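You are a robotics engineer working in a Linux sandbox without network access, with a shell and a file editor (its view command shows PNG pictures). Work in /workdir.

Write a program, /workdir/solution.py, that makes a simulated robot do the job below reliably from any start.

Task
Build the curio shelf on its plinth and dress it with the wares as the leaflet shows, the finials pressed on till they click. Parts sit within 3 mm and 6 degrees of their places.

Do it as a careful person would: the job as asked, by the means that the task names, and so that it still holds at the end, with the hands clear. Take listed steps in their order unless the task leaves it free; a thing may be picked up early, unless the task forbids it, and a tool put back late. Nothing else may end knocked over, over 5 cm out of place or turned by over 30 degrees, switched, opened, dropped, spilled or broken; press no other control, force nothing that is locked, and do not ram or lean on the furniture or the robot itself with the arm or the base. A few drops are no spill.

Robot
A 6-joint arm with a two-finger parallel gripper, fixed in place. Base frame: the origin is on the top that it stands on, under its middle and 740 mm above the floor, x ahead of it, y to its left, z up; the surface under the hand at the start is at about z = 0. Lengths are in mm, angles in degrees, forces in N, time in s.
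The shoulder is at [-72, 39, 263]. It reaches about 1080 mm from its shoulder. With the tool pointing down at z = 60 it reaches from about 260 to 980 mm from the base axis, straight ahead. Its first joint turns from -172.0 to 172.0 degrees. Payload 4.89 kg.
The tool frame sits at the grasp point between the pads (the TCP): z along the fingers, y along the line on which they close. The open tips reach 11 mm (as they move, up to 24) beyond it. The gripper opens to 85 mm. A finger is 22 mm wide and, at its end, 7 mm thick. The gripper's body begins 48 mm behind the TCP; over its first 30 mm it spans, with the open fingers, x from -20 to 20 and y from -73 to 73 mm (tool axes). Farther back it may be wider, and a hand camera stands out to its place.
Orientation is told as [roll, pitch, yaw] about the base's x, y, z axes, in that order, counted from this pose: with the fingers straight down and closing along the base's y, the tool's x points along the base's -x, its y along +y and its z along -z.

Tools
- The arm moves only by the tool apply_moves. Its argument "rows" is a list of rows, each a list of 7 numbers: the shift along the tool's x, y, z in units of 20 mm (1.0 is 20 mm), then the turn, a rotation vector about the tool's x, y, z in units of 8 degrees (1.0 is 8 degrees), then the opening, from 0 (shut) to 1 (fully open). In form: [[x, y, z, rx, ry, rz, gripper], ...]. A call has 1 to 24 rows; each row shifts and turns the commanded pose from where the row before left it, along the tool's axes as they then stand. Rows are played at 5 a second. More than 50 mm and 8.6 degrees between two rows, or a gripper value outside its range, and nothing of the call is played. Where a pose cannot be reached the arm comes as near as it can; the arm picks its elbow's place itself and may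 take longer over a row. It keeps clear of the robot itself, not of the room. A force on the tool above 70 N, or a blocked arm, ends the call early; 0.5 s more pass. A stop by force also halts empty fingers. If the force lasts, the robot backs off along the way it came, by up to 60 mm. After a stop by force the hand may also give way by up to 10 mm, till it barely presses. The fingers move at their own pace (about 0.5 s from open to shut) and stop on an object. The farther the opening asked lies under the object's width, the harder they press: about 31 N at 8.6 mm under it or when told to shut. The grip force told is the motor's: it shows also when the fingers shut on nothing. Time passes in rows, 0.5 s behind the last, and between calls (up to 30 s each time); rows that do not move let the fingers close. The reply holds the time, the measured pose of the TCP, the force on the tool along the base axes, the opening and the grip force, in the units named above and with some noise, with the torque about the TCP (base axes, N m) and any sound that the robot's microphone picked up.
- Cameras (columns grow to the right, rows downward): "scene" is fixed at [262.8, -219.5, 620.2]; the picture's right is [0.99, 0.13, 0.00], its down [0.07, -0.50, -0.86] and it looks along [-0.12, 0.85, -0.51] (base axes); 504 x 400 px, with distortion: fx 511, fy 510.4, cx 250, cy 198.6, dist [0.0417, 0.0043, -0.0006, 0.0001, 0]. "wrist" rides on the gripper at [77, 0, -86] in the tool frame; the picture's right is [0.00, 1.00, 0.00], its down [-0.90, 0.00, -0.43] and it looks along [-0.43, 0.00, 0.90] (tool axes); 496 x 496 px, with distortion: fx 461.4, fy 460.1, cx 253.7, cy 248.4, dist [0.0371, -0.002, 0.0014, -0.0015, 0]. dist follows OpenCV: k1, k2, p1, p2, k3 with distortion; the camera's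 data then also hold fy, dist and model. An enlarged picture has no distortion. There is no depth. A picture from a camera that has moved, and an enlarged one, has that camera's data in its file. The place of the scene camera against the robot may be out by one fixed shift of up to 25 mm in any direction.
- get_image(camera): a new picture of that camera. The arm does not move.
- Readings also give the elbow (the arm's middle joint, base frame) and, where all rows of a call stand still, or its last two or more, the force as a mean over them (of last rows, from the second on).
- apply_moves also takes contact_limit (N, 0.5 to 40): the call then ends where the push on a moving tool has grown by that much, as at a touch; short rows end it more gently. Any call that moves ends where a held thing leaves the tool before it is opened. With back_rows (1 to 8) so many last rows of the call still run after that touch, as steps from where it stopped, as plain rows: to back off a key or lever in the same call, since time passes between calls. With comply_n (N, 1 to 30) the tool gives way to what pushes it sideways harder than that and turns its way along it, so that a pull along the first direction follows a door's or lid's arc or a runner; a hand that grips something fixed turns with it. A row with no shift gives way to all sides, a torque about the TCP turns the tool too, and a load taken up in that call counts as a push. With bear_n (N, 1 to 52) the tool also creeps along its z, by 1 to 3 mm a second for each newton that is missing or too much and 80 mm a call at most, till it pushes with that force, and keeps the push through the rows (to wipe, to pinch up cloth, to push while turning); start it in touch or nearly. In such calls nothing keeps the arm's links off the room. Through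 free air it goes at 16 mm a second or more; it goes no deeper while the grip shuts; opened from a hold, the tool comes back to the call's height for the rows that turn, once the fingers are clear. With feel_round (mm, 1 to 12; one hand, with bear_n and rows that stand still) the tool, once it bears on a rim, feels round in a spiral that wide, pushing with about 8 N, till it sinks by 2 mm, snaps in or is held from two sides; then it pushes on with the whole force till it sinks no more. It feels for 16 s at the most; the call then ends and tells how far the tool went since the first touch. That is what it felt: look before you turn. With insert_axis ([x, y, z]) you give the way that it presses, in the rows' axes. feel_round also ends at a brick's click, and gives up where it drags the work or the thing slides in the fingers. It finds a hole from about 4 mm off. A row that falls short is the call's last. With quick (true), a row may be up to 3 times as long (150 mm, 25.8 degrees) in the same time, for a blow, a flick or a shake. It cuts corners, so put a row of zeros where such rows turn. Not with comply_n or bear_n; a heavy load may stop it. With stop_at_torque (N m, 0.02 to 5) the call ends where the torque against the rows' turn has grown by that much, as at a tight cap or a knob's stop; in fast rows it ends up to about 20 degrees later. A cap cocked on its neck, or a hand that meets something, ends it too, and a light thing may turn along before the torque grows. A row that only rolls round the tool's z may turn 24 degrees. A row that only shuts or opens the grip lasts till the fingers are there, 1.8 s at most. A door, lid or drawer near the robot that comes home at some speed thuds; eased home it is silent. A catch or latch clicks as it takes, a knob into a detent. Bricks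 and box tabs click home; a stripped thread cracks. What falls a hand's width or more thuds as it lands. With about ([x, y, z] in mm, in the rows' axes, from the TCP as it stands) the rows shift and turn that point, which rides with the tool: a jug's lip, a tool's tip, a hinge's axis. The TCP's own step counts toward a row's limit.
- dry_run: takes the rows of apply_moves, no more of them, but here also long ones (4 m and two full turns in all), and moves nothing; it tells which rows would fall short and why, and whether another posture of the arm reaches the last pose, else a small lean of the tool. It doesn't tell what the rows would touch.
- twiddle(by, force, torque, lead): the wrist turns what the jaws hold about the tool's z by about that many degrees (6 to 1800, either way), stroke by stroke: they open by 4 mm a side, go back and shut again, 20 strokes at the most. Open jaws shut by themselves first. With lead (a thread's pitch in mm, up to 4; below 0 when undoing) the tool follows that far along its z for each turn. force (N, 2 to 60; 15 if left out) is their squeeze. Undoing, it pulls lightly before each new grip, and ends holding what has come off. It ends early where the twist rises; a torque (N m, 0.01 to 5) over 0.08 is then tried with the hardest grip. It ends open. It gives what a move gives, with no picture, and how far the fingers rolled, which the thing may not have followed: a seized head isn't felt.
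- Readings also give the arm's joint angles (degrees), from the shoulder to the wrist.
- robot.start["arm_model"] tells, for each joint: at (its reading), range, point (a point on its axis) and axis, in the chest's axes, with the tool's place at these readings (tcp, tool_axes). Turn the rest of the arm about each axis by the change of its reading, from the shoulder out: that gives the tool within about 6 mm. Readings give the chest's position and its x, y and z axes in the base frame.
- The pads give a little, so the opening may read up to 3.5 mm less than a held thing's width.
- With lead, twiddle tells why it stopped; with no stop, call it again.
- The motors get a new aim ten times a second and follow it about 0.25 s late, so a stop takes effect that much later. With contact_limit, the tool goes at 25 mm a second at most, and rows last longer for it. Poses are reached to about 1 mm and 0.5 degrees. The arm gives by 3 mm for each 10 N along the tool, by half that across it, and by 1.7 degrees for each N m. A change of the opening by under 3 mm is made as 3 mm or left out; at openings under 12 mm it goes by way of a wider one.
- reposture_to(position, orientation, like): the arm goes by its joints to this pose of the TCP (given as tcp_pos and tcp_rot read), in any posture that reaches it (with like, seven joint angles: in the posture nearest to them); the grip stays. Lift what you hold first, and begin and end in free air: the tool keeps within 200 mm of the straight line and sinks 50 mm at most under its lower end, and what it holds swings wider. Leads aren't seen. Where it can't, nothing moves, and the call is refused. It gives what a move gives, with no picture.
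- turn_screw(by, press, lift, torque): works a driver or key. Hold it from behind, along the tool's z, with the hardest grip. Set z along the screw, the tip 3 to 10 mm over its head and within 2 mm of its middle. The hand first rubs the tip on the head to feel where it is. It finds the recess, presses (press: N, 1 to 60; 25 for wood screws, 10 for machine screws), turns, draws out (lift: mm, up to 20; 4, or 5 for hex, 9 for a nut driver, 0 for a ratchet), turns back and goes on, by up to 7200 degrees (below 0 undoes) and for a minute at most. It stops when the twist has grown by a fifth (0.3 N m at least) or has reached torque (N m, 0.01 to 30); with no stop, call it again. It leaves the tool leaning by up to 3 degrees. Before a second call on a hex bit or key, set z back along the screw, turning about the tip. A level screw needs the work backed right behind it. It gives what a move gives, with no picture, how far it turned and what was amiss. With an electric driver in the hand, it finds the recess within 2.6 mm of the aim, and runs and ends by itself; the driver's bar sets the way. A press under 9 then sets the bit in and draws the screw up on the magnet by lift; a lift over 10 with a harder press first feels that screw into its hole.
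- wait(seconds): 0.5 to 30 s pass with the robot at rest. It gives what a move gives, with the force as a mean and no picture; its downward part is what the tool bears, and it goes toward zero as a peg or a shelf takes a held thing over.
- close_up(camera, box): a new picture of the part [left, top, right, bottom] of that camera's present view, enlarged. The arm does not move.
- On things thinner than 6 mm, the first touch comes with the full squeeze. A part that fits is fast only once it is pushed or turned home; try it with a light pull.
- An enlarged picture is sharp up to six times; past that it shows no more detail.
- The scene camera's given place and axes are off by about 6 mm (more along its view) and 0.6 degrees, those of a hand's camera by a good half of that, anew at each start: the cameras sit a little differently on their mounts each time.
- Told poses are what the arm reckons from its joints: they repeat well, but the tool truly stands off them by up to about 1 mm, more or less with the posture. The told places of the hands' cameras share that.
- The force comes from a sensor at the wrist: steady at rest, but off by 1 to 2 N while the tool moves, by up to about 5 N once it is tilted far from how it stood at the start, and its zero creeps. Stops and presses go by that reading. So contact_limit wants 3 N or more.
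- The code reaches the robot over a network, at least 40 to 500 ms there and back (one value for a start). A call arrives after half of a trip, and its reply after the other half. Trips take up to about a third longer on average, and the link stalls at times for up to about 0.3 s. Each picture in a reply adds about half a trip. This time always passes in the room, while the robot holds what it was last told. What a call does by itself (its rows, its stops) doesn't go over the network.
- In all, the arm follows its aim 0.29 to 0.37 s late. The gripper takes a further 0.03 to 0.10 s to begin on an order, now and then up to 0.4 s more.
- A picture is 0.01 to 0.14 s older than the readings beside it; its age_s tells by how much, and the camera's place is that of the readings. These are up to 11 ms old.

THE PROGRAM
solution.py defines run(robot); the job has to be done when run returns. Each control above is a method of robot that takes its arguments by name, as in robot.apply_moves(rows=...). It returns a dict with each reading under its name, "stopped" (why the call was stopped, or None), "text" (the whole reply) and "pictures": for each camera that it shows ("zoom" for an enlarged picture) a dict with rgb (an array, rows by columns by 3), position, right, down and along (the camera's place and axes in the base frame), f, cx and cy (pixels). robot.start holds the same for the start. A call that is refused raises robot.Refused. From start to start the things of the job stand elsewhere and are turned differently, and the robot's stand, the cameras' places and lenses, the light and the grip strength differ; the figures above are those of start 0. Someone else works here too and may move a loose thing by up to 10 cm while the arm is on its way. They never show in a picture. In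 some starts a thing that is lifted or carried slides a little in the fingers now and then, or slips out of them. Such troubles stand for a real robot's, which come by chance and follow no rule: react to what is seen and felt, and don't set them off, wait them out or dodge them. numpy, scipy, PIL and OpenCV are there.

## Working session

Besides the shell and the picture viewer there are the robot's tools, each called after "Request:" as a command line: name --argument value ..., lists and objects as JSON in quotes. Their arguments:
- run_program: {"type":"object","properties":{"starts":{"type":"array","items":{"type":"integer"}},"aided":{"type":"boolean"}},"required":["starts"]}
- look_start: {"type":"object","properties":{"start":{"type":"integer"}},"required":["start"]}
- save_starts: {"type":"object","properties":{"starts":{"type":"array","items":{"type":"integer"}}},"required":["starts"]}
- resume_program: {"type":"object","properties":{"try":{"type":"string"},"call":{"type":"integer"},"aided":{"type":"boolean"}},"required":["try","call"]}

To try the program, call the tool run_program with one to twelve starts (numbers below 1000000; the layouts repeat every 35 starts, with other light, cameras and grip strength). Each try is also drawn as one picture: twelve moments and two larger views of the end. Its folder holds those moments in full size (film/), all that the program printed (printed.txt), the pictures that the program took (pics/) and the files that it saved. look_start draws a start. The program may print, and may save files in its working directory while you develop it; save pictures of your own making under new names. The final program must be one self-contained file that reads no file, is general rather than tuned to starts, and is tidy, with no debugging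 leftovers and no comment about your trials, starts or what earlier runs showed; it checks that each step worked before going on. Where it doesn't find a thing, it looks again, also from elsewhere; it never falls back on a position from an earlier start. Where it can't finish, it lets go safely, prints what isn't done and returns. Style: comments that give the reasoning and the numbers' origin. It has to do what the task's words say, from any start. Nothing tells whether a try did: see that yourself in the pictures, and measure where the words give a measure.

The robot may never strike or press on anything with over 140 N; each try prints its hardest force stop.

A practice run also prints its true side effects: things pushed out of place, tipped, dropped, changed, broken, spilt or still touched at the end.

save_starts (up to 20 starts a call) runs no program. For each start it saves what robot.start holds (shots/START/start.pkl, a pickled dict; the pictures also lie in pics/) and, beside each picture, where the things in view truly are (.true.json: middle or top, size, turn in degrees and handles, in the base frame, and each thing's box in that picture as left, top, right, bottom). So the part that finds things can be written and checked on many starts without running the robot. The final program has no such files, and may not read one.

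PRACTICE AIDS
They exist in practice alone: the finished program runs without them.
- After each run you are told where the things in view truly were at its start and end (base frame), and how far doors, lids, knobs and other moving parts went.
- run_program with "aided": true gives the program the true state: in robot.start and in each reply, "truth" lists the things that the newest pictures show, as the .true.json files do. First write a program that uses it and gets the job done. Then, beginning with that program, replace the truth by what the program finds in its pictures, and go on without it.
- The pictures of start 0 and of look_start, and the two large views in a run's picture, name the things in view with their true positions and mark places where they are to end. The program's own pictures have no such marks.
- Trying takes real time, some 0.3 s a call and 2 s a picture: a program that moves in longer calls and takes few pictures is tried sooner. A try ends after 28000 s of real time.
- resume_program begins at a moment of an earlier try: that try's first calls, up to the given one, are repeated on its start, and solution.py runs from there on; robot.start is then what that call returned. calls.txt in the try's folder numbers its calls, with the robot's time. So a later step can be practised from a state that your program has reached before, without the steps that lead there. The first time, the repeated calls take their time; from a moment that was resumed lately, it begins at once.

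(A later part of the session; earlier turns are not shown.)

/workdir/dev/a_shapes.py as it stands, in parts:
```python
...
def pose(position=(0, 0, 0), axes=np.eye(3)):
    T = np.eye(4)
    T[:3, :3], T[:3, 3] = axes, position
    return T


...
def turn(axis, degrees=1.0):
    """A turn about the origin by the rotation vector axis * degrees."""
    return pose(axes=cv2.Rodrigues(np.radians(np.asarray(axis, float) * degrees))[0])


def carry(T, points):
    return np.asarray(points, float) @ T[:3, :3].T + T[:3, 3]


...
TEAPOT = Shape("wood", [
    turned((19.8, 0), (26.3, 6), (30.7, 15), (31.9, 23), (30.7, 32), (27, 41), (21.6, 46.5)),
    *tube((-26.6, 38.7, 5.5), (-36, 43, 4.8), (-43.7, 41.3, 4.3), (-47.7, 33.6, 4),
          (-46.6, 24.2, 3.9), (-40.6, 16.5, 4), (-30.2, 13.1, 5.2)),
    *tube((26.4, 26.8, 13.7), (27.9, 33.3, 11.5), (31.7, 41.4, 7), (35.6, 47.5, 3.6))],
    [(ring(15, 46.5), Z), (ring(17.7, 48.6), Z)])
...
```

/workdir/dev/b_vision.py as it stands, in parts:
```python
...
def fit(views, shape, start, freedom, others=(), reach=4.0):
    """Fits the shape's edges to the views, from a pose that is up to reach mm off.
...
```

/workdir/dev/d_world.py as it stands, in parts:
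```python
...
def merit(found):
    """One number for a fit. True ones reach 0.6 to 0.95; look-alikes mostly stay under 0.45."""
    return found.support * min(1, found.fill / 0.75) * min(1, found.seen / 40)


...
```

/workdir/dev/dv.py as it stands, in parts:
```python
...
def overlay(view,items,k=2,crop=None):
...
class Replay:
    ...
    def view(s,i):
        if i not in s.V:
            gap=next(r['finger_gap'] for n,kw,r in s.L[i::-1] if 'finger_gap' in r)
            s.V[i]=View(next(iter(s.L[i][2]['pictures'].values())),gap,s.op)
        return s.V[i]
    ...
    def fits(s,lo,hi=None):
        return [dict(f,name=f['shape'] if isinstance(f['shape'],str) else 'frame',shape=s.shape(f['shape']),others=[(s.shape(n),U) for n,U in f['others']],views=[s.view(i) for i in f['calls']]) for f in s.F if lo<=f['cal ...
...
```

```bash
cd /workdir/dev; cat b_vision.py
```

```text
# ------------------------------------------------------------------------------------------------
# Pictures
# ------------------------------------------------------------------------------------------------

# The hand camera in the tool frame; its axes are the picture's right, its down and its view.
MOUNT = pose((76.8, 0, -86.1), np.array([[0, 1, 0], [-0.9028, 0, -0.43], [-0.43, 0, 0.9028]]).T)
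PICTURE, FOCAL = 496, 461       # its size and focal length in pixels


def ramp(value, zero, one):
    return np.clip((value - zero) / (one - zero), 0, 1)


def finger_reach(gap):
    """How far the tips stand beyond the TCP: they swing on 57 mm links, from 24 to 11 mm."""
    return 24 - 57.15 + np.sqrt(57.15 ** 2 - (gap / 2 - 6) ** 2)


def finger_solids(gap):
    """Pad, its backing and the links of either finger, in the tool frame."""
    tip, y = finger_reach(gap), gap / 2
    one = [block((-11, 11), (y, y + 7.5), (tip - 38, tip)),
           block((-8, 8), (y + 7, y + 14), (tip - 42, tip - 6)),
           np.vstack([block((-20, 20), (y - 1, y + 30), (tip - 38, tip - 55)),
                      block((-20, 20), (5, 70), (-80,))])]
    return one + [solid * (1, -1, 1) for solid in one]


class View:
    """A hand camera picture without distortion, with the colours of the kit marked in it."""

    def __init__(self, picture, gap, optics):
        self.optics = optics
        f = picture["f"]
        self.K = np.array([[f, 0, picture["cx"]], [0, picture.get("fy", f), picture["cy"]],
                           [0, 0, 1]])
        u, _, vt = np.linalg.svd(np.array([picture[k] for k in ("right", "down", "along")]).T)
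        self.told = pose(picture["position"], u @ vt)
        self.tool = self.told @ inverse(MOUNT)
        rgb = np.asarray(picture["rgb"], np.float32)
        self.size = rgb.shape[1::-1]
        self.usable = np.ones(rgb.shape[:2], np.float32)
        if "dist" in picture:
            maps = cv2.initUndistortRectifyMap(self.K, np.asarray(picture["dist"], float), None,
                                               self.K, self.size, cv2.CV_32FC1)
            rgb = cv2.remap(rgb, *maps, cv2.INTER_CUBIC, borderMode=cv2.BORDER_REPLICATE)
            self.usable = cv2.remap(self.usable, *maps, cv2.INTER_NEAREST)
        self.rgb = np.clip(rgb, 0, 255).astype(np.uint8)
        self.fingers = self.silhouette([carry(self.tool, s) for s in finger_solids(gap)])
        # Until the mount is calibrated the fingers may show up to 5 mm off.
        margin = int(f / 110 * (1.5 if optics.calibrated else 5))
        self.usable *= 1 - cv2.dilate(self.fingers, np.ones((2 * margin + 1,) * 2, np.uint8))
        self._cache = {}

    @property
    def camera(self):
        return self.told @ self.optics.mount_error

    def project(self, points, camera=None):
        """Pixels and depths of points in the base frame."""
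        local = carry(inverse(self.camera if camera is None else camera), points)
        depth = np.maximum(local[:, 2], 1.0)
        return (local[:, :2] / depth[:, None]) * np.diag(self.K)[:2] + self.K[:2, 2], depth

    def silhouette(self, solids):
        mask = np.zeros(self.size[::-1], np.uint8)
        for solid in solids:
            pixels, depth = self.project(solid)
            if (depth > 5).sum() > 2:
                outline = cv2.convexHull(np.round(pixels[depth > 5] * 8).astype(np.int32))
                cv2.fillConvexPoly(mask, outline, 1, shift=3)
        return mask

    def apart_from(self, things):
        """1 for the pixels that show none of these (shape, pose) pairs, else 0."""
        covered = self.silhouette([carry(T, s) for shape, T in things for s in shape.solids])
        return 1 - cv2.dilate(covered, np.ones((5, 5), np.uint8))

    def without(self, outlines):
        """The same view, but for a band of 5 pixels to either side of these outlines."""
        view, lines = copy.copy(self), [np.int32(self.project(o)[0].round()) for o in outlines]
        view.usable = cv2.polylines(self.usable.copy(), lines, True, 0, 10)
        return view

    @staticmethod
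    def sample(image, pixels):
        p = np.asarray(pixels, np.float32).reshape(len(pixels), -1, 2)
        values = cv2.remap(image, p[..., 0], p[..., 1], cv2.INTER_LINEAR)
        return values.reshape(pixels.shape[:-1] + image.shape[2:])

    def level(self, image, z, corner, cell, cells):
        """The image as it lies on the level plane at z, on a grid of cells from a corner."""
        plane = np.array([[cell, 0, corner[0]], [0, cell, corner[1]], [0, 0, z], [0, 0, 1]])
        H = self.K @ (inverse(self.camera) @ plane)[:3]
        ahead = np.add.outer(H[2, 1] * np.arange(cells), H[2, 0] * np.arange(cells)) + H[2, 2] > 0
        flags = cv2.INTER_LINEAR | cv2.WARP_INVERSE_MAP
        return cv2.warpPerspective(image, H, (cells, cells), flags=flags) * ahead

    def chroma(self):
        """log(R/G), log(G/B) and log G. The 8 counts added keep grain in the dark from showing."""
        logs = np.log(cv2.GaussianBlur(self.rgb.astype(np.float32), (0, 0), 0.9) + 8)
        return logs[..., 0] - logs[..., 1], logs[..., 1] - logs[..., 2], logs[..., 1]

    def shading(self):
        """The picture on a square-root scale, where edges in light and in shade count alike."""
        return cv2.GaussianBlur(np.sqrt(self.rgb.astype(np.float32) + 4), (0, 0), 0.7)

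    def mask(self, colour):
        """How well each pixel matches a colour, from 0 to 1."""
        if not self._cache:
            red, yellow, light = self.chroma()
            # The table takes out the colour cast: it stands (0.14, 0.27) off grey, at hue 62.
            red, yellow = red - self.optics.table[0] + 0.14, yellow - self.optics.table[1] + 0.27
            hue, strength = np.degrees(np.arctan2(yellow, red)), np.hypot(red, yellow)
            redder = red - 0.14 - 0.35 * (yellow - 0.27)
            table = (ramp(np.abs(redder), 0.10, 0.05) * ramp(yellow, 0.08, 0.15)
                     * ramp(yellow, 0.62, 0.5))
            sure = table > 0.9
            bright = light - (np.median(light[sure]) if sure.sum() > 3000 else np.log(160))
            masks = dict(
                table=table * ramp(bright, -1.2, -0.9),
                wood=ramp(redder, 0.05, 0.12) * ramp(hue, 2, 9) * ramp(hue, 60, 52),
                red=ramp(np.abs(hue), 18, 11) * ramp(strength, 0.1, 0.25),
                blue=ramp(np.abs(hue + 115), 50, 35) * ramp(strength, 0.08, 0.16),
                celadon=ramp(np.abs((hue - 150 + 180) % 360 - 180), 55, 40)
                * ramp(strength, 0.07, 0.14),
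                white=ramp(strength, 0.15, 0.09) * ramp(bright, -0.9, -0.6),
                grey=ramp(strength, 0.2, 0.12) * ramp(bright, -1.7, -1.35),
                brass=ramp(np.abs(hue - 76), 18, 12) * ramp(strength, 0.48, 0.62))
            # Printed paper is white with marks all over it; walls are white too, but plain.
            marks = ramp(cv2.blur(light, (9, 9)) - light, 0.05, 0.12) * self.usable
            masks["print"] = (ramp(cv2.GaussianBlur(marks, (0, 0), 14), 0.03, 0.07) * (1 - table)
                              * ramp(cv2.GaussianBlur(masks["white"], (0, 0), 14), 0.25, 0.4))
            self._cache = {k: (m * 255).astype(np.uint8) for k, m in masks.items()}
        return self._cache[colour].astype(np.float32) / 255 * self.usable

    def body(self, shape):
        """The pixels that may show a shape.

        White glaze is dark grey in the shade, and red glaze is brown where it mirrors the table.
        """
        own = self.mask("grey" if shape.colour == "white" else shape.colour)
        return np.maximum(own, 0.6 * self.mask("wood")) if shape.colour == "red" else own


class Optics:
    """What is learnt about the hand camera in a run: its mount's error and the table's colour."""

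    def __init__(self):
        self.mount_error = np.eye(4)
        self.calibrated = False
        self.table = (0.14, 0.29)

    def learn_table(self, views, spot):
        """The table's is the commonest colour within 250 mm of a spot in the middle of the work."""
        patch = spot + block(*[np.arange(-250, 251, 6)] * 2, (0,))
        samples = []
        for view in views:
            pixels = view.project(patch)[0]
            colours = view.sample(np.dstack(view.chroma()[:2]), pixels)
            samples.append(colours[view.sample(view.usable, pixels) > 0.99])
        samples = np.vstack(samples)
        self.table = np.median(samples, axis=0)
        for _ in range(5):
            nearest = np.argsort(np.linalg.norm(samples - self.table, axis=1))[:len(samples) // 2]
            self.table = np.median(samples[nearest], axis=0)


# ------------------------------------------------------------------------------------------------
# Fitting shapes to pictures
# ------------------------------------------------------------------------------------------------

# support: the share of the visible edges that the pictures show where the model has them;
# fill: the share of the body that has its colour; seen: the length of visible edge, in mm.
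Fit = namedtuple("Fit", "pose support fill seen")

EDGE_CONTRAST = 0.22    # least step of the shading per pixel; grain and wood figure stay under it


def visible_edges(view, shape, T, others):
    """Indices of the shape's edge points that show in the view, and which are on its outline."""
    index, outline = shape.edges_towards(carry(inverse(T), view.camera[:3, 3]))
    index = index[view.sample(view.usable, view.project(carry(T, shape.point[index]))[0]) > 0.99]
    for other, U in others:
        if len(index):
            eye = carry(inverse(U), view.camera[:3, 3])
            points = carry(inverse(U) @ T, shape.point[index])
            # Started 1.5 mm towards the eye, a ray doesn't count what the part merely touches.
            index = index[~other.hides(points + 1.5 * unit(eye - points), eye, 0.2)]
    return index, outline[index]


class EdgeSearch:
    """The steps of shading found across each of a shape's visible edges in one view."""

    def __init__(self, view, shape, T, others, reach):
        self.view = view
        index, outline = visible_edges(view, shape, T, others)
        self.points = shape.point[index]
        if not len(index):
            return
        self.pixels, depth = view.project(carry(T, self.points))
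        step = view.project(carry(T, self.points + shape.step[index]))[0] - self.pixels
        inward = view.project(carry(T, self.points + shape.inward[index]))[0] - self.pixels
        self.scale = view.K[0, 0] / depth                                   # pixels per mm
        self.length = np.linalg.norm(step, axis=1) / self.scale
        along = unit(step)
        self.normals = along[:, ::-1] * (1, -1)
        self.normals *= np.where((self.normals * inward).sum(1) > 0, -1, 1)[:, None]

        half = int(np.clip(reach * np.median(self.scale), 3, 60)) + 3
        self.offsets = np.arange(-half, half + 1.0)
        lines = self.pixels[:, None] + self.offsets[:, None] * self.normals[:, None]
        shading = view.shading()
        profile = sum(view.sample(shading, lines + k * along[:, None]) for k in (-1.5, 0, 1.5)) / 3
        change = np.linalg.norm(np.gradient(profile, axis=1), axis=2)
        # The part's side of an edge can't be table, nor can the other side of a crease. Glaze
        # mirrors the table at a grazing angle, so the test is made 2 mm in.
        table, inset = view.mask("table"), np.maximum(2 * self.scale, 2)[:, None] * self.normals
        change_ok = 1 - view.sample(table, lines - inset[:, None])
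        crease = ~outline & (shape.kind[index] == CREASE)
        change_ok[crease] *= 1 - view.sample(table, lines + inset[:, None] / 2)[crease]
        before, after = np.roll(change, 1, axis=1), np.roll(change, -1, axis=1)
        peak = (change >= before) & (change > after) & (change > EDGE_CONTRAST) & (change_ok > 0.3)
        peak &= view.sample(view.usable, lines) > 0.99
        peak[:, :2] = peak[:, -2:] = False
        self.strength = peak * np.sqrt(np.minimum(change, 2.0)) * change_ok
        self.places = self.offsets + 0.5 * (before - after) / np.minimum(
            before - 2 * change + after, -1e-6) * peak

    def misses(self, T, camera=None):
        """How many pixels each step lies from the model's edge at pose T."""
        moved = self.view.project(carry(T, self.points), camera)[0] - self.pixels
        return self.places - (moved * self.normals).sum(1)[:, None]

    def best(self, T, spread):
        """For each edge point the likeliest step within about spread mm: its place and weight."""
        width = np.maximum(spread * self.scale, 0.8)[:, None]
        likely = self.strength / (1 + (self.misses(T) / width) ** 2) ** 2
        rows, pick = np.arange(len(likely)), likely.argmax(1)
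        weight = likely[rows, pick] * self.length / np.maximum(width[:, 0], 1) ** 2
        return self.places[rows, pick], weight

    def residuals(self, T, places, camera=None):
        moved = self.view.project(carry(T, self.points), camera)[0] - self.pixels
        return (moved * self.normals).sum(1) - places

    def supported(self, T):
        """The length of edge with a step within 0.6 mm (1.3 pixels at least) of it."""
        close = np.abs(self.misses(T)) < np.maximum(0.6 * self.scale, 1.3)[:, None]
        return self.length[(close & (self.strength > 0)).any(1)].sum()


def linearised(function, count):
    """The value and the derivatives, at zero, of a function of count numbers."""
    now = function(np.zeros(count))
    return now, np.column_stack([(function(0.01 * e) - now) / 0.01 for e in np.eye(count)])


def newton_step(residuals, count):
    now, jacobian = linearised(residuals, count)
    return -np.linalg.lstsq(jacobian, now, rcond=None)[0]


def coarse_fit(searches, start, whiten, reach):
    """The pose that lays the most edge on steps of shading, from a grid round start.

    A plain descent would settle on whatever edges lie nearest, such as those of a slot behind.
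    """
    rates = [linearised(lambda change: s.residuals(nudged(start, change), 0), 6)[1]
             for s in searches]
    in_mm = np.vstack([r / s.scale[:, None] for r, s in zip(rates, searches)])
    # The grid runs along the three changes that the freedom allows and the pictures show most.
    shown, ways = eigh(in_mm.T @ in_mm / len(in_mm), whiten.T @ whiten)
    shown, ways = np.sqrt(np.maximum(shown[3:], 1e-9)), ways[:, 3:]
    spacing = max(0.5, reach / 13, 0.7 / max(np.median(s.scale) for s in searches))
    counts = (np.minimum(2.5 * shown, 0.8 * reach) / spacing).astype(int)
    grid = np.array(list(itertools.product(*(range(-n, n + 1) for n in counts)))) * spacing / shown
    score = -1.5 * (grid ** 2).sum(1)
    for s, rate in zip(searches, rates):
        every = slice(None, None, len(rate) // 150 + 1)
        width = np.maximum(1.2 * spacing * s.scale[every], 1.2)[:, None, None]
        near = np.exp(-0.5 * ((s.places[every, None] - s.offsets[:, None]) / width) ** 2)
        evidence = (near * np.minimum(s.strength[every, None], 0.8)).max(2)
< truncated lines 285-325 >
...ches:
            return Fit(start, 0.0, 0.0, 0.0)
        for spread in np.repeat(spreads, 2):
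            picks = [s.best(T, spread) for s in searches]

            def residuals(change):
                U = nudged(T, change)
                # Neighbouring points err together, so 10 mm of edge count as one measurement.
                edges = [s.residuals(U, places) * np.sqrt(weight / 10)
                         for s, (places, weight) in zip(searches, picks)]
                return np.concatenate(edges + [whiten @ difference(start, U)])
            T = nudged(T, newton_step(residuals, 6))
    seen = sum(s.length.sum() for s in searches)
    support = sum(s.supported(T) for s in searches) / max(seen, 1)
    dbgfit(views,shape,start,whiten,others,reach,T)
    return Fit(T, support, colour_fill(views, shape, T, others), seen)


def on_level(T, height=0.5, lean=0.15, slide=50, spin=30):
    """The freedom of a thing that rests on a level top: it may only slide and turn about z."""
    freedom = np.array([slide, slide, height, lean, lean, spin])
    return np.diag(1 / freedom) @ np.kron(np.eye(2), T[:3, :3])


def in_fingers(shape, grip, slide):
    """The freedom of a held part: it slides and turns in the pads' plane, and hardly otherwise."""
    R, p = grip[:3, :3], grip[:3, 3]
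    to_tool = np.block([[R, np.radians(np.cross(p, R.T).T)], [np.zeros((3, 3)), R]])
    # A bellied part can also roll sideways between the pads, and the teapot twist about its axis.
    roll = slide if shape in (VASE, TEAPOT, LID) else 0.8
    twist = np.diag([1, 1, 1, 1, 1, 0.15 if shape is TEAPOT else 1])
    return np.diag(1 / np.array([slide, 0.8, slide, roll, 1.3 * slide, 0.8])) @ to_tool @ twist


def track(view, shape, T, freedom, others, rivals=(), enough=0.88):
    """Fits a shape that should be at pose T; freedom(slide) tells how it may have moved.

    Some changes hardly show, such as the distance of a cup seen from above. So a large one is
    believed only if a small one hasn't enough support, and it fits clearly better. rivals are
    poses still farther off.
    """
    best = fit([view], shape, T, freedom(1), others, 2.5)
    for starts, least in (([T], enough), (rivals, enough - 0.1)):
        if len(starts) and best.support < least:
            far = max((fit([view], shape, U, freedom(6), others, 10) for U in starts),
                      key=lambda found: found.support * min(found.seen, best.seen / 2))
            # On a small part a few millimetres of edge may show or fade by chance.
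            best = far if far.support > best.support + max(0.1, 7 / max(best.seen, 20)) else best
    return best


def calibrate(optics, views, shape, T, others, reach):
    """Finds the error of the camera's mount, and the pose of a shape that all the views show.

    In each view the shape may seem to lie up to reach mm off the pose T.
    """
    poses = [fit([view], shape, T, on_level(T, 3, 0.3), others, reach).pose for view in views]
    searches = [(s, s.best(U, 0.3)) for view, U in zip(views, poses)
                for s in search_edges([view], shape, U, others, 1.0)]
    start = flat(T)
    for spread in (None, None, None, 1.0, 0.6, 0.4, 0.3):
        if spread:
            searches = [(s, s.best(T, spread)) for s, _ in searches]

        def residuals(change):
            U, error = nudged(T, change[:6]), nudged(optics.mount_error, change[6:])
            edges = [s.residuals(U, places, s.view.told @ error) * np.sqrt(weight / 10)
                     for s, (places, weight) in searches]
            # The mount is said to be off by some 3.5 mm and 0.35 degrees.
            mount = difference(np.eye(4), error) / (3, 3, 3, 0.3, 0.3, 0.3)
            level = on_level(start, 0.3, 0.05) @ difference(start, U)
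            return np.concatenate(edges + [mount, level])
        change = newton_step(residuals, 12)
        T, optics.mount_error = nudged(T, change[:6]), nudged(optics.mount_error, change[6:])
    optics.calibrated = True
    return T


def candidates(views, shape, rest, centre, radius, yaws, others):
    """Yields likely poses within radius of centre, for a shape that rests as in the pose rest.

    Three level slices of the shape are slid over maps of where the views have its colour at
    those heights; its colour in a band round a slice counts against a place.
    """
    cell = 2.0 if shape.radius < 200 else 5.0
    corners = carry(rest, shape.corners)
    reach = int((np.hypot(*corners[:, :2].T).max() + 10) / cell) + 1
    cells = 2 * (int(radius / cell) + reach) + 1
    corner = np.asarray(centre[:2]) - cell * (cells // 2)
    grid = np.mgrid[-reach:reach + 1, -reach:reach + 1][::-1].reshape(2, -1).T * cell
    low, high = corners[:, 2].min(), min(corners[:, 2].max(), 90 + rest[2, 3])
    masks = [np.array([v.mask(shape.colour), v.mask("table"), v.usable]) * v.apart_from(others)
             for v in views]
    layers = []
    for z in low + (high - low) * np.array([0.2, 0.5, 0.8]):
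        own, table, seen = sum(np.array([v.level(m, z, corner, cell, cells) for m in three])
                               for v, three in zip(views, masks))
        # Table seen through a place rules it out; another colour may only stand before it.
        occupied = own / (own + 3 * table + 0.4 * np.maximum(seen - own - table, 0) + 0.02)
        points = carry(inverse(rest), np.column_stack([grid, np.full(len(grid), z)]))
        body = (shape.depth(points) > 0).reshape(2 * reach + 1, -1)
        if body.any():
            away = distance_transform_edt(~body) * cell
            band = (away > cell) & (away < 5 + 2 * cell)
            layers.append((occupied.astype(np.float32), body, band))
    body_area, band_area = (sum(layer[k].sum() for layer in layers) for k in (1, 2))
    best, best_yaw = -1.0, 0.0
    for yaw in yaws:
        spin = cv2.getRotationMatrix2D((reach, reach), -float(yaw), 1)
        score = 0
        for occupied, body, band in layers:
            kernel = (body / body_area - 0.7 * band / band_area).astype(np.float32)
            score += cv2.matchTemplate(occupied, cv2.warpAffine(kernel, spin, kernel.shape),
                                       cv2.TM_CCORR)
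        best_yaw, best = np.where(score > best, yaw, best_yaw), np.maximum(score, best)
    while best.max() > 0.25:
        row, column = np.unravel_index(best.argmax(), best.shape)
        x, y = corner + cell * (np.array([column, row]) + reach)
        yield shift(x, y, 0) @ turn(Z, best_yaw[row, column]) @ rest
        cv2.circle(best, (int(column), int(row)), int(max(12, 0.4 * shape.radius) / cell), -1, -1)



@functools.cache
def aspects(shape):
    """400 directions round a shape; for each, 32 visible edge points, steps and edge length."""
    k = np.arange(400) + 0.5
    z, angle = 1 - k / 200, np.pi * (1 + np.sqrt(5)) * k        # a Fibonacci spiral
    directions = np.column_stack([*np.sqrt(1 - z * z) * (np.cos(angle), np.sin(angle)), z])
    picks, lengths = [], []
    for direction in directions:
        index = shape.edges_towards(shape.middle + 350 * direction)[0]
        run = np.cumsum(np.linalg.norm(np.cross(shape.step[index], direction), axis=1))
        picks.append(index[np.searchsorted(run, (np.arange(32) + 0.5) / 32 * run[-1])])
        lengths.append(run[-1])
    return directions, shape.point[picks] - shape.middle, shape.step[picks], np.array(lengths)


class Traces:
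    """The colour and the edges in a view that known things don't account for, as signs of a shape.

    Many poses are judged at once, each given by its axes and by the place of the shape's middle.
    """

    def __init__(self, view, shape, others, clutter):
        self.view, self.shape = view, shape
        own, table = view.body(shape), view.mask("table")
        # On a known thing of the same colour, or on one of any colour, the colour says little.
        alike = [o for o in others if o[0].colour in (shape.colour, "print")]
        new = view.apart_from(alike + clutter)
        self.colour = ((0.9 + 0.6 * new) * own - 0.5 - table) * view.usable

        slopes = [cv2.Sobel(view.shading(), -1, *d) / 8 for d in ((1, 0), (0, 1))]
        edges = cv2.Canny(*[(1000 * s).astype(np.int16) for s in slopes],
                          500 * EDGE_CONTRAST, 800 * EDGE_CONTRAST, L2gradient=True)
        for i, (other, T) in enumerate(others):
            index = visible_edges(view, other, T, others[:i] + others[i + 1:])[0]
            ends = [view.project(carry(T, other.point[index] + half * other.step[index]))[0]
                    for half in (-0.5, 0.5)]
            cv2.polylines(edges, list(np.stack(ends, 1).round().astype(np.int32)), False, 0, 4)
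        # Glaze and print are full of marks of their own, and so are the table's shadows.
        marked = [o for o in others if o[0].colour not in ("wood", "pine")]
        plain = view.apart_from(marked + clutter)
        edges = (edges * plain > 0) & (cv2.dilate(own, np.ones((7, 7))) > 0.3)
        dx, dy = slopes
        angle = np.arctan2(-2 * (dx * dy).sum(2), (dy * dy - dx * dx).sum(2)) / 2
        # For each of 8 directions, how far off the nearest edge is that runs that way.
        self.away = np.array([cv2.distanceTransform(
            np.uint8(~(edges & (np.abs(np.sin(angle - k * np.pi / 8)) < 0.3))), cv2.DIST_L2, 3)
            for k in range(8)])

    def seen(self, axes, middles, points):
        """Rows, columns and camera coordinates of points of the shape, and which of them show."""
        view, to_camera = self.view, inverse(self.view.camera)
        local = points @ (to_camera[:3, :3] @ axes).swapaxes(1, 2)
        local += carry(to_camera, middles)[:, None]
        pixels = local[..., :2] / np.maximum(local[..., 2:], 1) * view.K[0, 0] + view.K[:2, 2]
        nearest = np.clip(pixels + 0.5, 0, np.subtract(view.size, 1)).astype(int)
        column, row = np.moveaxis(nearest, 2, 0)
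        within = (np.abs(pixels[..., 0] - column) < 1) & (np.abs(pixels[..., 1] - row) < 1)
        return row, column, local, view.usable[row, column] * within

    def colour_score(self, axes, middles, count):
        points = self.shape.core[:count] - self.shape.middle
        row, column, _, shown = self.seen(axes, middles, points)
        return (self.colour[row, column] * shown).mean(1)

    def score(self, axes, middles, spread):
        """About the length of edge found within spread mm, less a share of what is missing."""
        directions, points, steps, lengths = aspects(self.shape)
        to_eye = ((self.view.camera[:3, 3] - middles)[:, None] @ axes)[:, 0]
        aspect = (to_eye @ directions.T).argmax(1)
        row, column, local, shown = self.seen(axes, middles, points[aspect])
        step = steps[aspect] @ (self.view.camera[:3, :3].T @ axes).swapaxes(1, 2)
        dx, dy = np.moveaxis(step[..., :2] * local[..., 2:] - local[..., :2] * step[..., 2:], 2, 0)
        away = self.away[(np.arctan2(dy, dx) * 8 / np.pi).round().astype(int) % 8, row, column]
        found = 1 / (1 + np.minimum(away * local[..., 2] / self.view.K[0, 0] / spread, 100) ** 2)
        return (lengths[aspect] * ((found - 0.25) * shown).mean(1)
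                + 0.5 * lengths.mean() * self.colour_score(axes, middles, 24))


def tumbled(views, shape, centre, radius, others, clutter):
    """Likely poses within radius of centre for a fallen shape, which may lie anyhow on anything.

    Of many random poses, the best are bettered by ever smaller random changes.
    """
    random = np.random.default_rng(0)
    traces, footprints = [Traces(view, shape, others, clutter) for view in views], clutter[0][0]
    levels = [0, 0] + [T[2, 3] + s.solids[0][:, 2].max() for s, T in others
                       if (s in (PLINTH, RACK, *BOARDS) or s in UPRIGHTS and shape in BOARDS)
                       and T[2, 3] + s.high[2] > 15
                       and plan_distance(T[:3, 3], centre) < radius + s.radius]
    hull = (shape.corners - shape.middle)[ConvexHull(shape.corners).vertices]
    # Half of them lie as a part can on a level top.
    tipped, spun = random.choice([0, tilts(shape)[0]], 1500), random.uniform(0, 360, 1500)
    stances = Rotation.from_euler("yz", np.column_stack([tipped, spun]), degrees=True)
    anyhow = Rotation.from_quat(random.normal(size=(1500, 4)))
    turns = np.vstack([stances.as_matrix(), anyhow.as_matrix()])
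    heights = -(turns[:, 2] @ hull.T).min(1)

    def best(count, axes, middles, scores):
        """The best so many. Each better one in the same 30 mm cell counts against a pose."""
        order = np.argsort(-scores)
        cells = np.unique((middles[order, :2] // 30) @ (1, 1000), return_inverse=True)[1]
        tallies = np.cumsum(cells[:, None] == np.arange(cells.max() + 1), axis=0)
        rivals = tallies[np.arange(len(cells)), cells]
        order = order[np.argsort(rivals > count // 6, kind="stable")[:count]]
        return axes[order], middles[order]

    def scores(axes, middles, spread):
        sunk = np.maximum(-(axes[:, 2] @ hull.T).min(1) - middles[:, 2] - spread, 0)
        free = footprints.depth(middles) < 0
        return sum(t.score(axes, middles, spread) for t in traces) * free - 20 * sunk

    batches = []
    for _ in range(12):
        pick = random.integers(len(turns), size=40000)
        middles = np.column_stack([centre[:2] + random.uniform(-radius, radius, (len(pick), 2)),
                                   heights[pick] + random.choice(levels, len(pick))])
        # Colour is quick to judge, and rules out most. A little noise keeps a choice among equals.
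        rough = sum(t.colour_score(turns[pick], middles, 8) for t in traces) / len(traces)
        rough += random.normal(0, 0.1, len(pick)) - (footprints.depth(middles * (1, 1, 0)) >= 0)
        axes, middles = best(4000, turns[pick], middles, rough)
        batches.append(best(40, axes, middles, scores(axes, middles, 3)))
    axes, middles = map(np.concatenate, zip(*batches))
    for size, count in zip(np.geomspace(5, 0.8, 18), np.geomspace(480, 60, 18).astype(int)):
        changes = random.normal(0, size, (len(axes), 16, 6))
        changes *= random.uniform(0, 1.5, (len(axes), 16, 1))
        changes[:, 0] = 0
        turned_by = Rotation.from_rotvec(changes[..., 3:].reshape(-1, 3) * 1.3 / shape.radius)
        axes = turned_by.as_matrix() @ np.repeat(axes, 16, 0)
        middles = (middles[:, None] + changes[..., :3]).reshape(-1, 3)
        score = scores(axes, middles, 0.8 + 0.45 * size)
        heirs = np.arange(0, len(score), 16) + score.reshape(-1, 16).argmax(1)
        axes, middles = best(count, axes[heirs], middles[heirs], score[heirs])
    poses = []
    for R, middle in zip(axes, middles):
        T = right_way_up(shape, pose(middle, R) @ shift(*-shape.middle))
        changes = (difference(U, nearest_like(shape, T, U)) for U in poses)
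        if all(np.linalg.norm(change / (1, 1, 1, 3, 3, 3)) > 5 for change in changes):
            poses.append(T)
    return poses[:10]
```

```bash
cd /workdir/dev; cat dv.py; cat t65.py; cat t51.py; grep -n "close_up\|get_image" ../runs/060_start152/calls.txt | awk -F: '$1>715 && $1<760' | cut -c1-150
```

```text
"""offline helpers"""
import pickle,time,sys,os,traceback
HERE=os.path.dirname(os.path.abspath(__file__))
for f in ('a_shapes.py','b_vision.py','c_arm.py','d_world.py','e_job.py'):
    if os.path.exists(f'{HERE}/{f}'): exec(compile(open(f'{HERE}/{f}').read(),f,'exec'))
from mont import mont
np.set_printoptions(precision=2,suppress=True,linewidth=200)
def told(r): return pose(r['tcp_pos'],Rotation.from_euler('xyz',r['tcp_rot'],degrees=True).as_matrix()@np.diag([-1.,1,-1]))
def oldviews(path,optics):
    return [View(p,r['finger_gap'],optics) for n,p,r,t in pickle.load(open(path,'rb')) if p is not None and n not in('grip','arm')]
def overlay(view,items,k=2,crop=None):
    im=cv2.resize(view.rgb[...,::-1].copy(),None,fx=k,fy=k,interpolation=cv2.INTER_CUBIC)
    allp=[]
    for j,(shape,T) in enumerate(items):
        idx,o=visible_edges(view,shape,T,[it for i,it in enumerate(items) if i!=j])
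        if not len(idx): continue
        px=(view.project(carry(T,shape.point[idx]))[0]+.5)*k-.5
        if j==0: allp=px
        for p,oo in zip(px,o): cv2.circle(im,(int(p[0]*8),int(p[1]*8)),8,(0,255,0) if oo else (255,255,0),-1,cv2.LINE_AA,3)
    c,_=cv2.findContours(cv2.resize(view.fingers,None,fx=k,fy=k),0,1); cv2.drawContours(im,c,-1,(255,0,255),1)
    if crop and len(allp):
        m=(allp.min(0)+allp.max(0))/2; h=(allp.max(0)-allp.min(0)).max()/2+crop
        x0,y0=np.maximum(m-h,0).astype(int); im=im[y0:int(m[1]+h),x0:int(m[0]+h)]
    return im
def load(run):
    """log entries with rgb put back"""
    import glob
    d=glob.glob(f'/workdir/runs/{run}')[-1]; L=pickle.load(open(d+'/log.pkl','rb'))
    fs=sorted(glob.glob(d+'/pics/*.png'),key=lambda f:(int(os.path.basename(f).split('_')[0]),f))
    ps=[p for n,kw,r in L for k,p in sorted(r['pictures'].items())]
    if len(fs)!=len(ps): print('pictures',len(fs),len(ps))
    for f,p in zip(fs,ps): p['rgb']=cv2.imread(f)[...,::-1].copy()
    return L
def views_of(L,optics):
    V={}; gap=85
    for i,(n,kw,r) in enumerate(L):
        gap=r.get('finger_gap',gap)
        if i:
            for p in r['pictures'].values():
                if 'rgb' in p: V[i]=View(p,gap,optics)
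    return V
def truths(L):
    tr={}
    for n,kw,r in L:
        for th in r.get('truth') or []: tr[(th['name'],tuple(th['centre']))]=th
    return list(tr.values())
def dbg(*a): print(*['%.2f'%x if isinstance(x,float) else x for x in a])

def dbgfit(*a): pass
def rundir(run):
    import glob
    return glob.glob(f'/workdir/runs/{run}*')[-1]
class Replay:
    def __init__(s,run):
        s.d=rundir(run); s.L=load(os.path.basename(s.d)); s.F=pickle.load(open(s.d+'/fits.pkl','rb')); s.op=Optics(); s.op.calibrated=True; s.V={}
        s.op.mount_error=s.F[-1]['mount']; s.op.table=s.F[-1]['table']
    def view(s,i):
        if i not in s.V:
            gap=next(r['finger_gap'] for n,kw,r in s.L[i::-1] if 'finger_gap' in r)
            s.V[i]=View(next(iter(s.L[i][2]['pictures'].values())),gap,s.op)
        return s.V[i]
    @staticmethod
    def shape(n): return globals()[n] if isinstance(n,str) else Shape('wood',*n)
    def fits(s,lo,hi=None):
        return [dict(f,name=f['shape'] if isinstance(f['shape'],str) else 'frame',shape=s.shape(f['shape']),others=[(s.shape(n),U) for n,U in f['others']],views=[s.view(i) for i in f['calls']]) for f in s.F if lo<=f['call']<=(hi or lo)]
def draw(view,shape,T,others,k=3,gain=1.0,crop=30):
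    im=cv2.resize(view.rgb[...,::-1].copy(),None,fx=k,fy=k,interpolation=cv2.INTER_CUBIC); im=np.clip(im*gain,0,255).astype(np.uint8)
    s=EdgeSearch(view,shape,T,others,1.0)
    if len(s.points):
        ok=((np.abs(s.misses(T))<np.maximum(0.6*s.scale,1.3)[:,None])&(s.strength>0)).any(1); px=(s.pixels+.5)*k-.5
        for p,o in zip(px,ok): cv2.circle(im,(int(p[0]*8),int(p[1]*8)),10,(0,255,0) if o else (255,0,255),-1,cv2.LINE_AA,3)
        m=(px.min(0)+px.max(0))/2; h=(px.max(0)-px.min(0)).max()/2+crop*k
        x0,y0=np.maximum(m-h,0).astype(int); im=im[y0:int(m[1]+h),x0:int(m[0]+h)]
    return im

_w=open(HERE+'/wrap.py').read(); exec(_w[_w.index('def restore'):_w.index('SNAPS=[]')])
def dbgsnap(job): pass
class FakeArm:
    def __init__(s): s.robot=s; s.start={'pictures':{'scene':dict(position=[0,0,900.],along=[1,0,-1.])}}; s.optics=Optics()
    def reaches(s,poses): return True
def job_at(run,i=-1):
    S=pickle.load(open(rundir(run)+'/snaps.pkl','rb'))[i]; j=Job(FakeArm()); restore(j,S); return j
from dv import *
# t65.py run SHAPE call,call : crops round the fitted shape
R=Replay(sys.argv[1]); ims=[]
for c in map(int,sys.argv[3].split(',')):
    f=[f for f in R.fits(c) if f['name']==sys.argv[2]][-1]
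    im=cv2.resize(draw(f['views'][0],f['shape'],f['T'],f['others'],k=4,gain=1.2,crop=int(os.environ.get('C',40))),(400,400),interpolation=cv2.INTER_AREA); cv2.putText(im,str(c),(5,20),0,.6,(0,255,255),2); ims.append(im)
while len(ims)%4: ims.append(0*ims[0])
cv2.imwrite('../v/a.png',np.vstack([np.hstack(ims[i:i+4]) for i in range(0,len(ims),4)]))
from dv import *
# t51.py run:call,call,... : these pictures (the last one at or before each call), with all known things drawn
rows=[]
for a in sys.argv[1:]:
    run,calls=a.split(':'); R=Replay(run); SS=pickle.load(open(R.d+'/snaps.pkl','rb')); ims=[]
    for call in map(int,calls.split(',')):
        c=[i for i,(n,k,r) in enumerate(R.L) if n in('get_image','close_up') and i<=call][-1]; v=R.view(c)
        F=[f for f in R.fits(c) if len(f['views'])==1]
        im=overlay(v,[(F[-1]['shape'],F[-1]['T'])]+F[-1]['others'],1) if F else v.rgb[...,::-1].copy()
        im=cv2.resize(im,(380,380)); cv2.putText(im,str(c),(5,20),0,.6,(0,255,255),2); ims.append(im)
    rows.append(np.hstack(ims))
w=max(r.shape[1] for r in rows); cv2.imwrite('../v/a.png',np.vstack([np.pad(r,((0,0),(0,w-r.shape[1]),(0,0))) for r in rows]))
718:718 1275.8 s get_image
721:721 1280.4 s get_image
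724:724 1284.9 s get_image
727:727 1289.4 s get_image
730:730 1303.0 s close_up
733:733 1307.5 s close_up
736:736 1312.0 s close_up
739:739 1316.5 s close_up
742:742 1326.5 s close_up
745:745 1331.0 s close_up
748:748 1335.5 s close_up
751:751 1340.0 s close_up
754:754 1351.9 s close_up
757:757 1357.1 s get_image
```

```bash
cd /workdir/dev; cat > t93.py <<'E'
from dv import *
R=Replay('060_start152')
V=[R.view(i) for i in (730,733,736,739)]
F=[f for f in R.fits(739) if f['name']=='TEAPOT']
f=F[0]
ims=[cv2.resize(overlay(v,[(TEAPOT,f['T'])],1),(400,400)) for v in V]
cv2.imwrite('../v/a.png',np.hstack(ims))
T=f['T']
belly=pose((0,0,23))
for name,ax in (('x',X),('y',Y)):
    U=T@belly@turn(ax,180)@inverse(belly)
    g=fit(V,TEAPOT,U,(5,5,5,10,10,10),f['others'],4)
    print(name,merit(g),g.pose[2,:3],carry(g.pose,TEAPOT.middle))
    g=fit(V,TEAPOT,g.pose,(5,5,5,10,10,10),f['others'],8)
    print(name,merit(g),g.pose[2,:3],carry(g.pose,TEAPOT.middle))
print([t for t in R.L[739][2]['truth'] if 'teapot' in t['name']])
E
OMP_NUM_THREADS=1 python3 t93.py
```

```text
Traceback (most recent call last):
  File "/workdir/dev/t93.py", line 5, in <module>
    f=F[0]
      ~^^^
IndexError: list index out of range
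```

View /workdir/v/a.png

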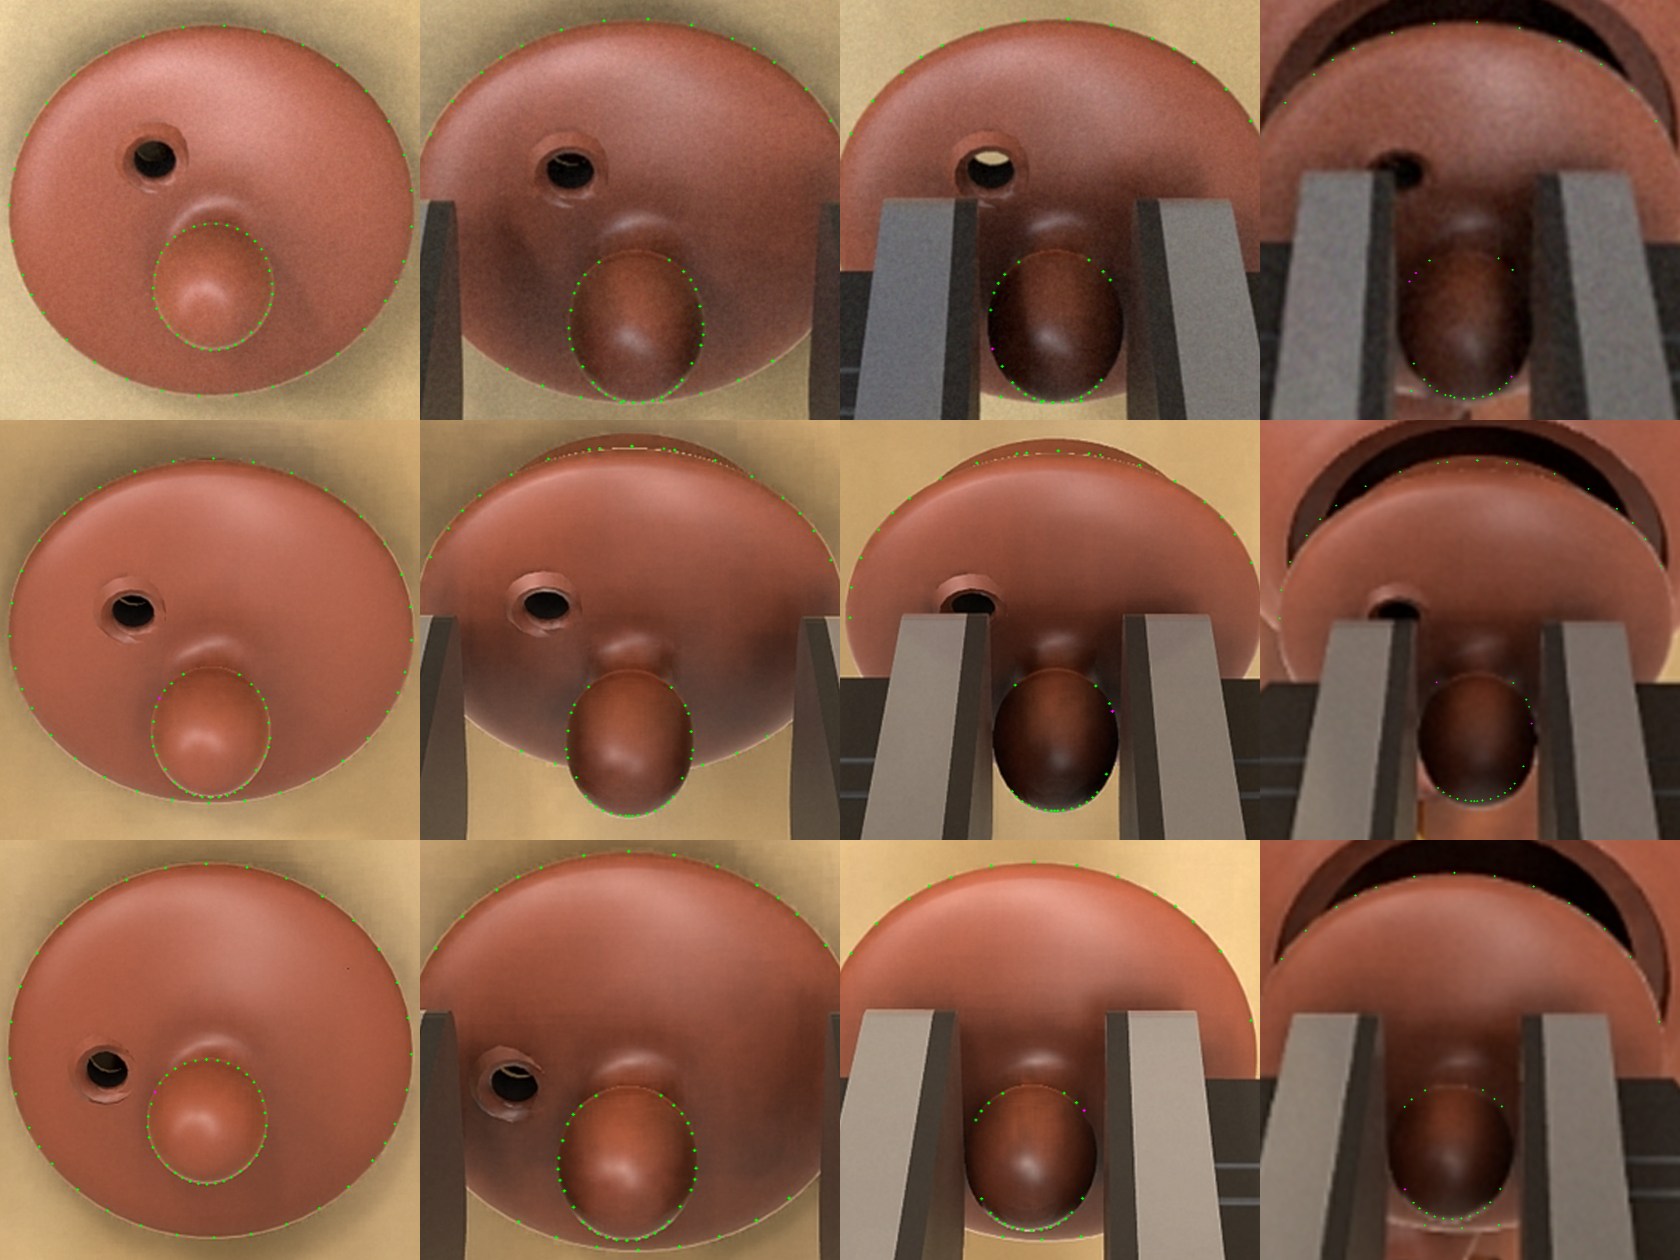

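```bash
cd /workdir/dev; cat wrap.py | head -70; cat > t93.py <<'E'
from dv import *
R=Replay('060_start152')
V=[R.view(i) for i in (730,733,736,739)]
T=R.fits(754)[0]['T']; others=R.fits(754)[0]['others']
ims=[cv2.resize(overlay(v,[(TEAPOT,T)],1),(400,400)) for v in V]
belly=pose((0,0,23))
for name,ax in (('x',X),('y',Y)):
    U=T@belly@turn(ax,180)@inverse(belly)
    g=fit(V,TEAPOT,U,(5,5,5,10,10,10),others,4)
    print(name,merit(g),g.pose[2,:3],carry(g.pose,TEAPOT.middle))
    g=fit(V,TEAPOT,g.pose,(5,5,5,10,10,10),others,8)
    print(name,merit(g),g.pose[2,:3],carry(g.pose,TEAPOT.middle))
    ims+=[cv2.resize(overlay(v,[(TEAPOT,g.pose)],1),(400,400)) for v in V]
cv2.imwrite('../v/a.png',np.vstack([np.hstack(ims[i:i+4]) for i in (0,4,8)]))
print([t for t in R.L[739][2]['truth'] if 'teapot' in t['name']])
E
OMP_NUM_THREADS=1 python3 t93.py
```

```text
# ---- DEV WRAPPER ----
import pickle, time, traceback
np.set_printoptions(precision=2,suppress=True,linewidth=200)
class Logged:
    def __init__(s,robot): s.robot=robot; s.start=robot.start; s.Refused=robot.Refused; s.log=[('start',{},s.strip(robot.start))]
    @staticmethod
    def strip(r):
        r=dict(r); r['pictures']={k:{a:b for a,b in p.items() if a!='rgb'} for k,p in r.get('pictures',{}).items()}; return r
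    def __getattr__(s,name):
        def call(**kw):
            r=getattr(s.robot,name)(**kw); s.log.append((name,kw,s.strip(r))); return r
        return call
_run=run
def run(robot):
    global LOG
    LOG=Logged(robot); t0=time.time()
    try: _run(LOG)
    except BaseException: print(' | '.join(l.strip() for l in traceback.format_exc().split('\n')[3:] if '~~' not in l and '^^' not in l)[-330:])
    finally:
        dbgsnap(JOB); pickle.dump(SNAPS,open('snaps.pkl','wb'))
        pickle.dump(LOG.log,open('log.pkl','wb')); pickle.dump(FITS,open('fits.pkl','wb')); open('trace.txt','w').write('\n'.join(TRACE))
        print('calls',len(LOG.log),'real %.0f cpu %.0f'%(time.time()-t0,time.process_time()))
TRACE=[]
def dbg(*a):
    TRACE.append('[%d] '%(len(LOG.log)-1)+' '.join('%.2f'%x if isinstance(x,float) else str(x) for x in a))
FITS=[]
def dbgname(shape):
    return next((k for k,v in globals().items() if v is shape),None) or (shape.solids,shape.rims)
def dbgfit(views,shape,start,whiten,others,reach,T):
    if len(views)<3: FITS.append(dict(call=len(LOG.log)-1,calls=[v.call for v in views],shape=dbgname(shape),start=start,whiten=whiten,others=[(dbgname(s),U) for s,U in others],reach=reach,T=T,mount=views[0].optics.mount_error,table=views[0].optics.table))
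_init=View.__init__
def _view_init(s,*a): _init(s,*a); s.call=len(LOG.log)-1
View.__init__=_view_init
def snapshot(job):
    a=job.arm
    return dict(call=len(LOG.log)-1,mount=a.optics.mount_error,table=a.optics.table,aim=a.aim,tool=a.tool,gap=a.gap,opening=a.opening,offset=a.offset,
        parts=[{k:v for k,v in vars(p).items() if k not in('shape','place')} for p in job.parts+[job.plinth,job.rack,job.leaflet]],
        held=job.parts.index(job.held) if job.held else None,grip=job.grip,outline=job.outline,bearing=job.bearing,shaken=job.shaken,
        fixed=[(s.colour,s.solids,T) for s,T in job.fixed],clutter=[(np.packbits(c.away==0),c.high[2]) for c,T in job.clutter])
def restore(job,S):
    a=job.arm; a.optics.mount_error,a.optics.table,a.optics.calibrated=S['mount'],S['table'],True
    a.aim,a.tool,a.gap,a.opening,a.offset=S['aim'],S['tool'],S['gap'],S['opening'],S['offset']
    for p,d in zip(job.parts+[job.plinth,job.rack,job.leaflet],S['parts']): vars(p).update({k:v for k,v in d.items() if k!='place'})
    job.held=None if S['held'] is None else job.parts[S['held']]; job.grip=S['grip']; job.outline=S['outline']; job.bearing=S['bearing']; job.shaken=S.get('shaken',True)
    job.fixed=[(STAND,np.eye(4))]+list(walls(job.outline))
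    job.clutter=[(Clutter(np.unpackbits(b).reshape(520,520)>0,h),np.eye(4)) for b,h in S['clutter']]
SNAPS=[]
def dbgsnap(job): SNAPS.append(snapshot(job))
_jinit=Job.__init__
def _job_init(s,arm):
    global JOB
    arm.robot.start['pictures'].setdefault('scene',dict(position=[0,0,900.],along=[1,0,-1.]))
    _jinit(s,arm); JOB=s
    if RESUME:
        import base64,zlib
        S=pickle.loads(zlib.decompress(base64.b64decode(RESUME))); s.survey=lambda: restore(s,S)
Job.__init__=_job_init
RESUME=None
x 0.8901066723784008 [ 0.04 -0.09 -1.  ] [ 214.43 -819.22   23.38]
x 0.9092488172341301 [ 0.03 -0.08 -1.  ] [ 214.45 -819.24   23.45]
y 0.6556876326511067 [-0.1   0.07 -0.99] [ 202.54 -820.74   24.23]
y 0.6717572636283496 [-0.1   0.07 -0.99] [ 202.54 -820.73   24.22]
[{'name': 'show teapot', 'centre': [214.0, -820.0, 24.0], 'size': [91.0, 63.0, 50.0], 'yaw': -173.0, 'tilt': 175, 'foot_top_z': [-5.0, 53.0], 'handles': [[254.0, -816.0, 18.0]]}, {'name': 'show teapot lid', 'centre': [69.0, -774.0, 14.0], 'size': [34.0, 34.0, 27.0], 'yaw': -27.0, 'tilt': 0, 'foot_top_z': [0.0, 27.0]}]
```

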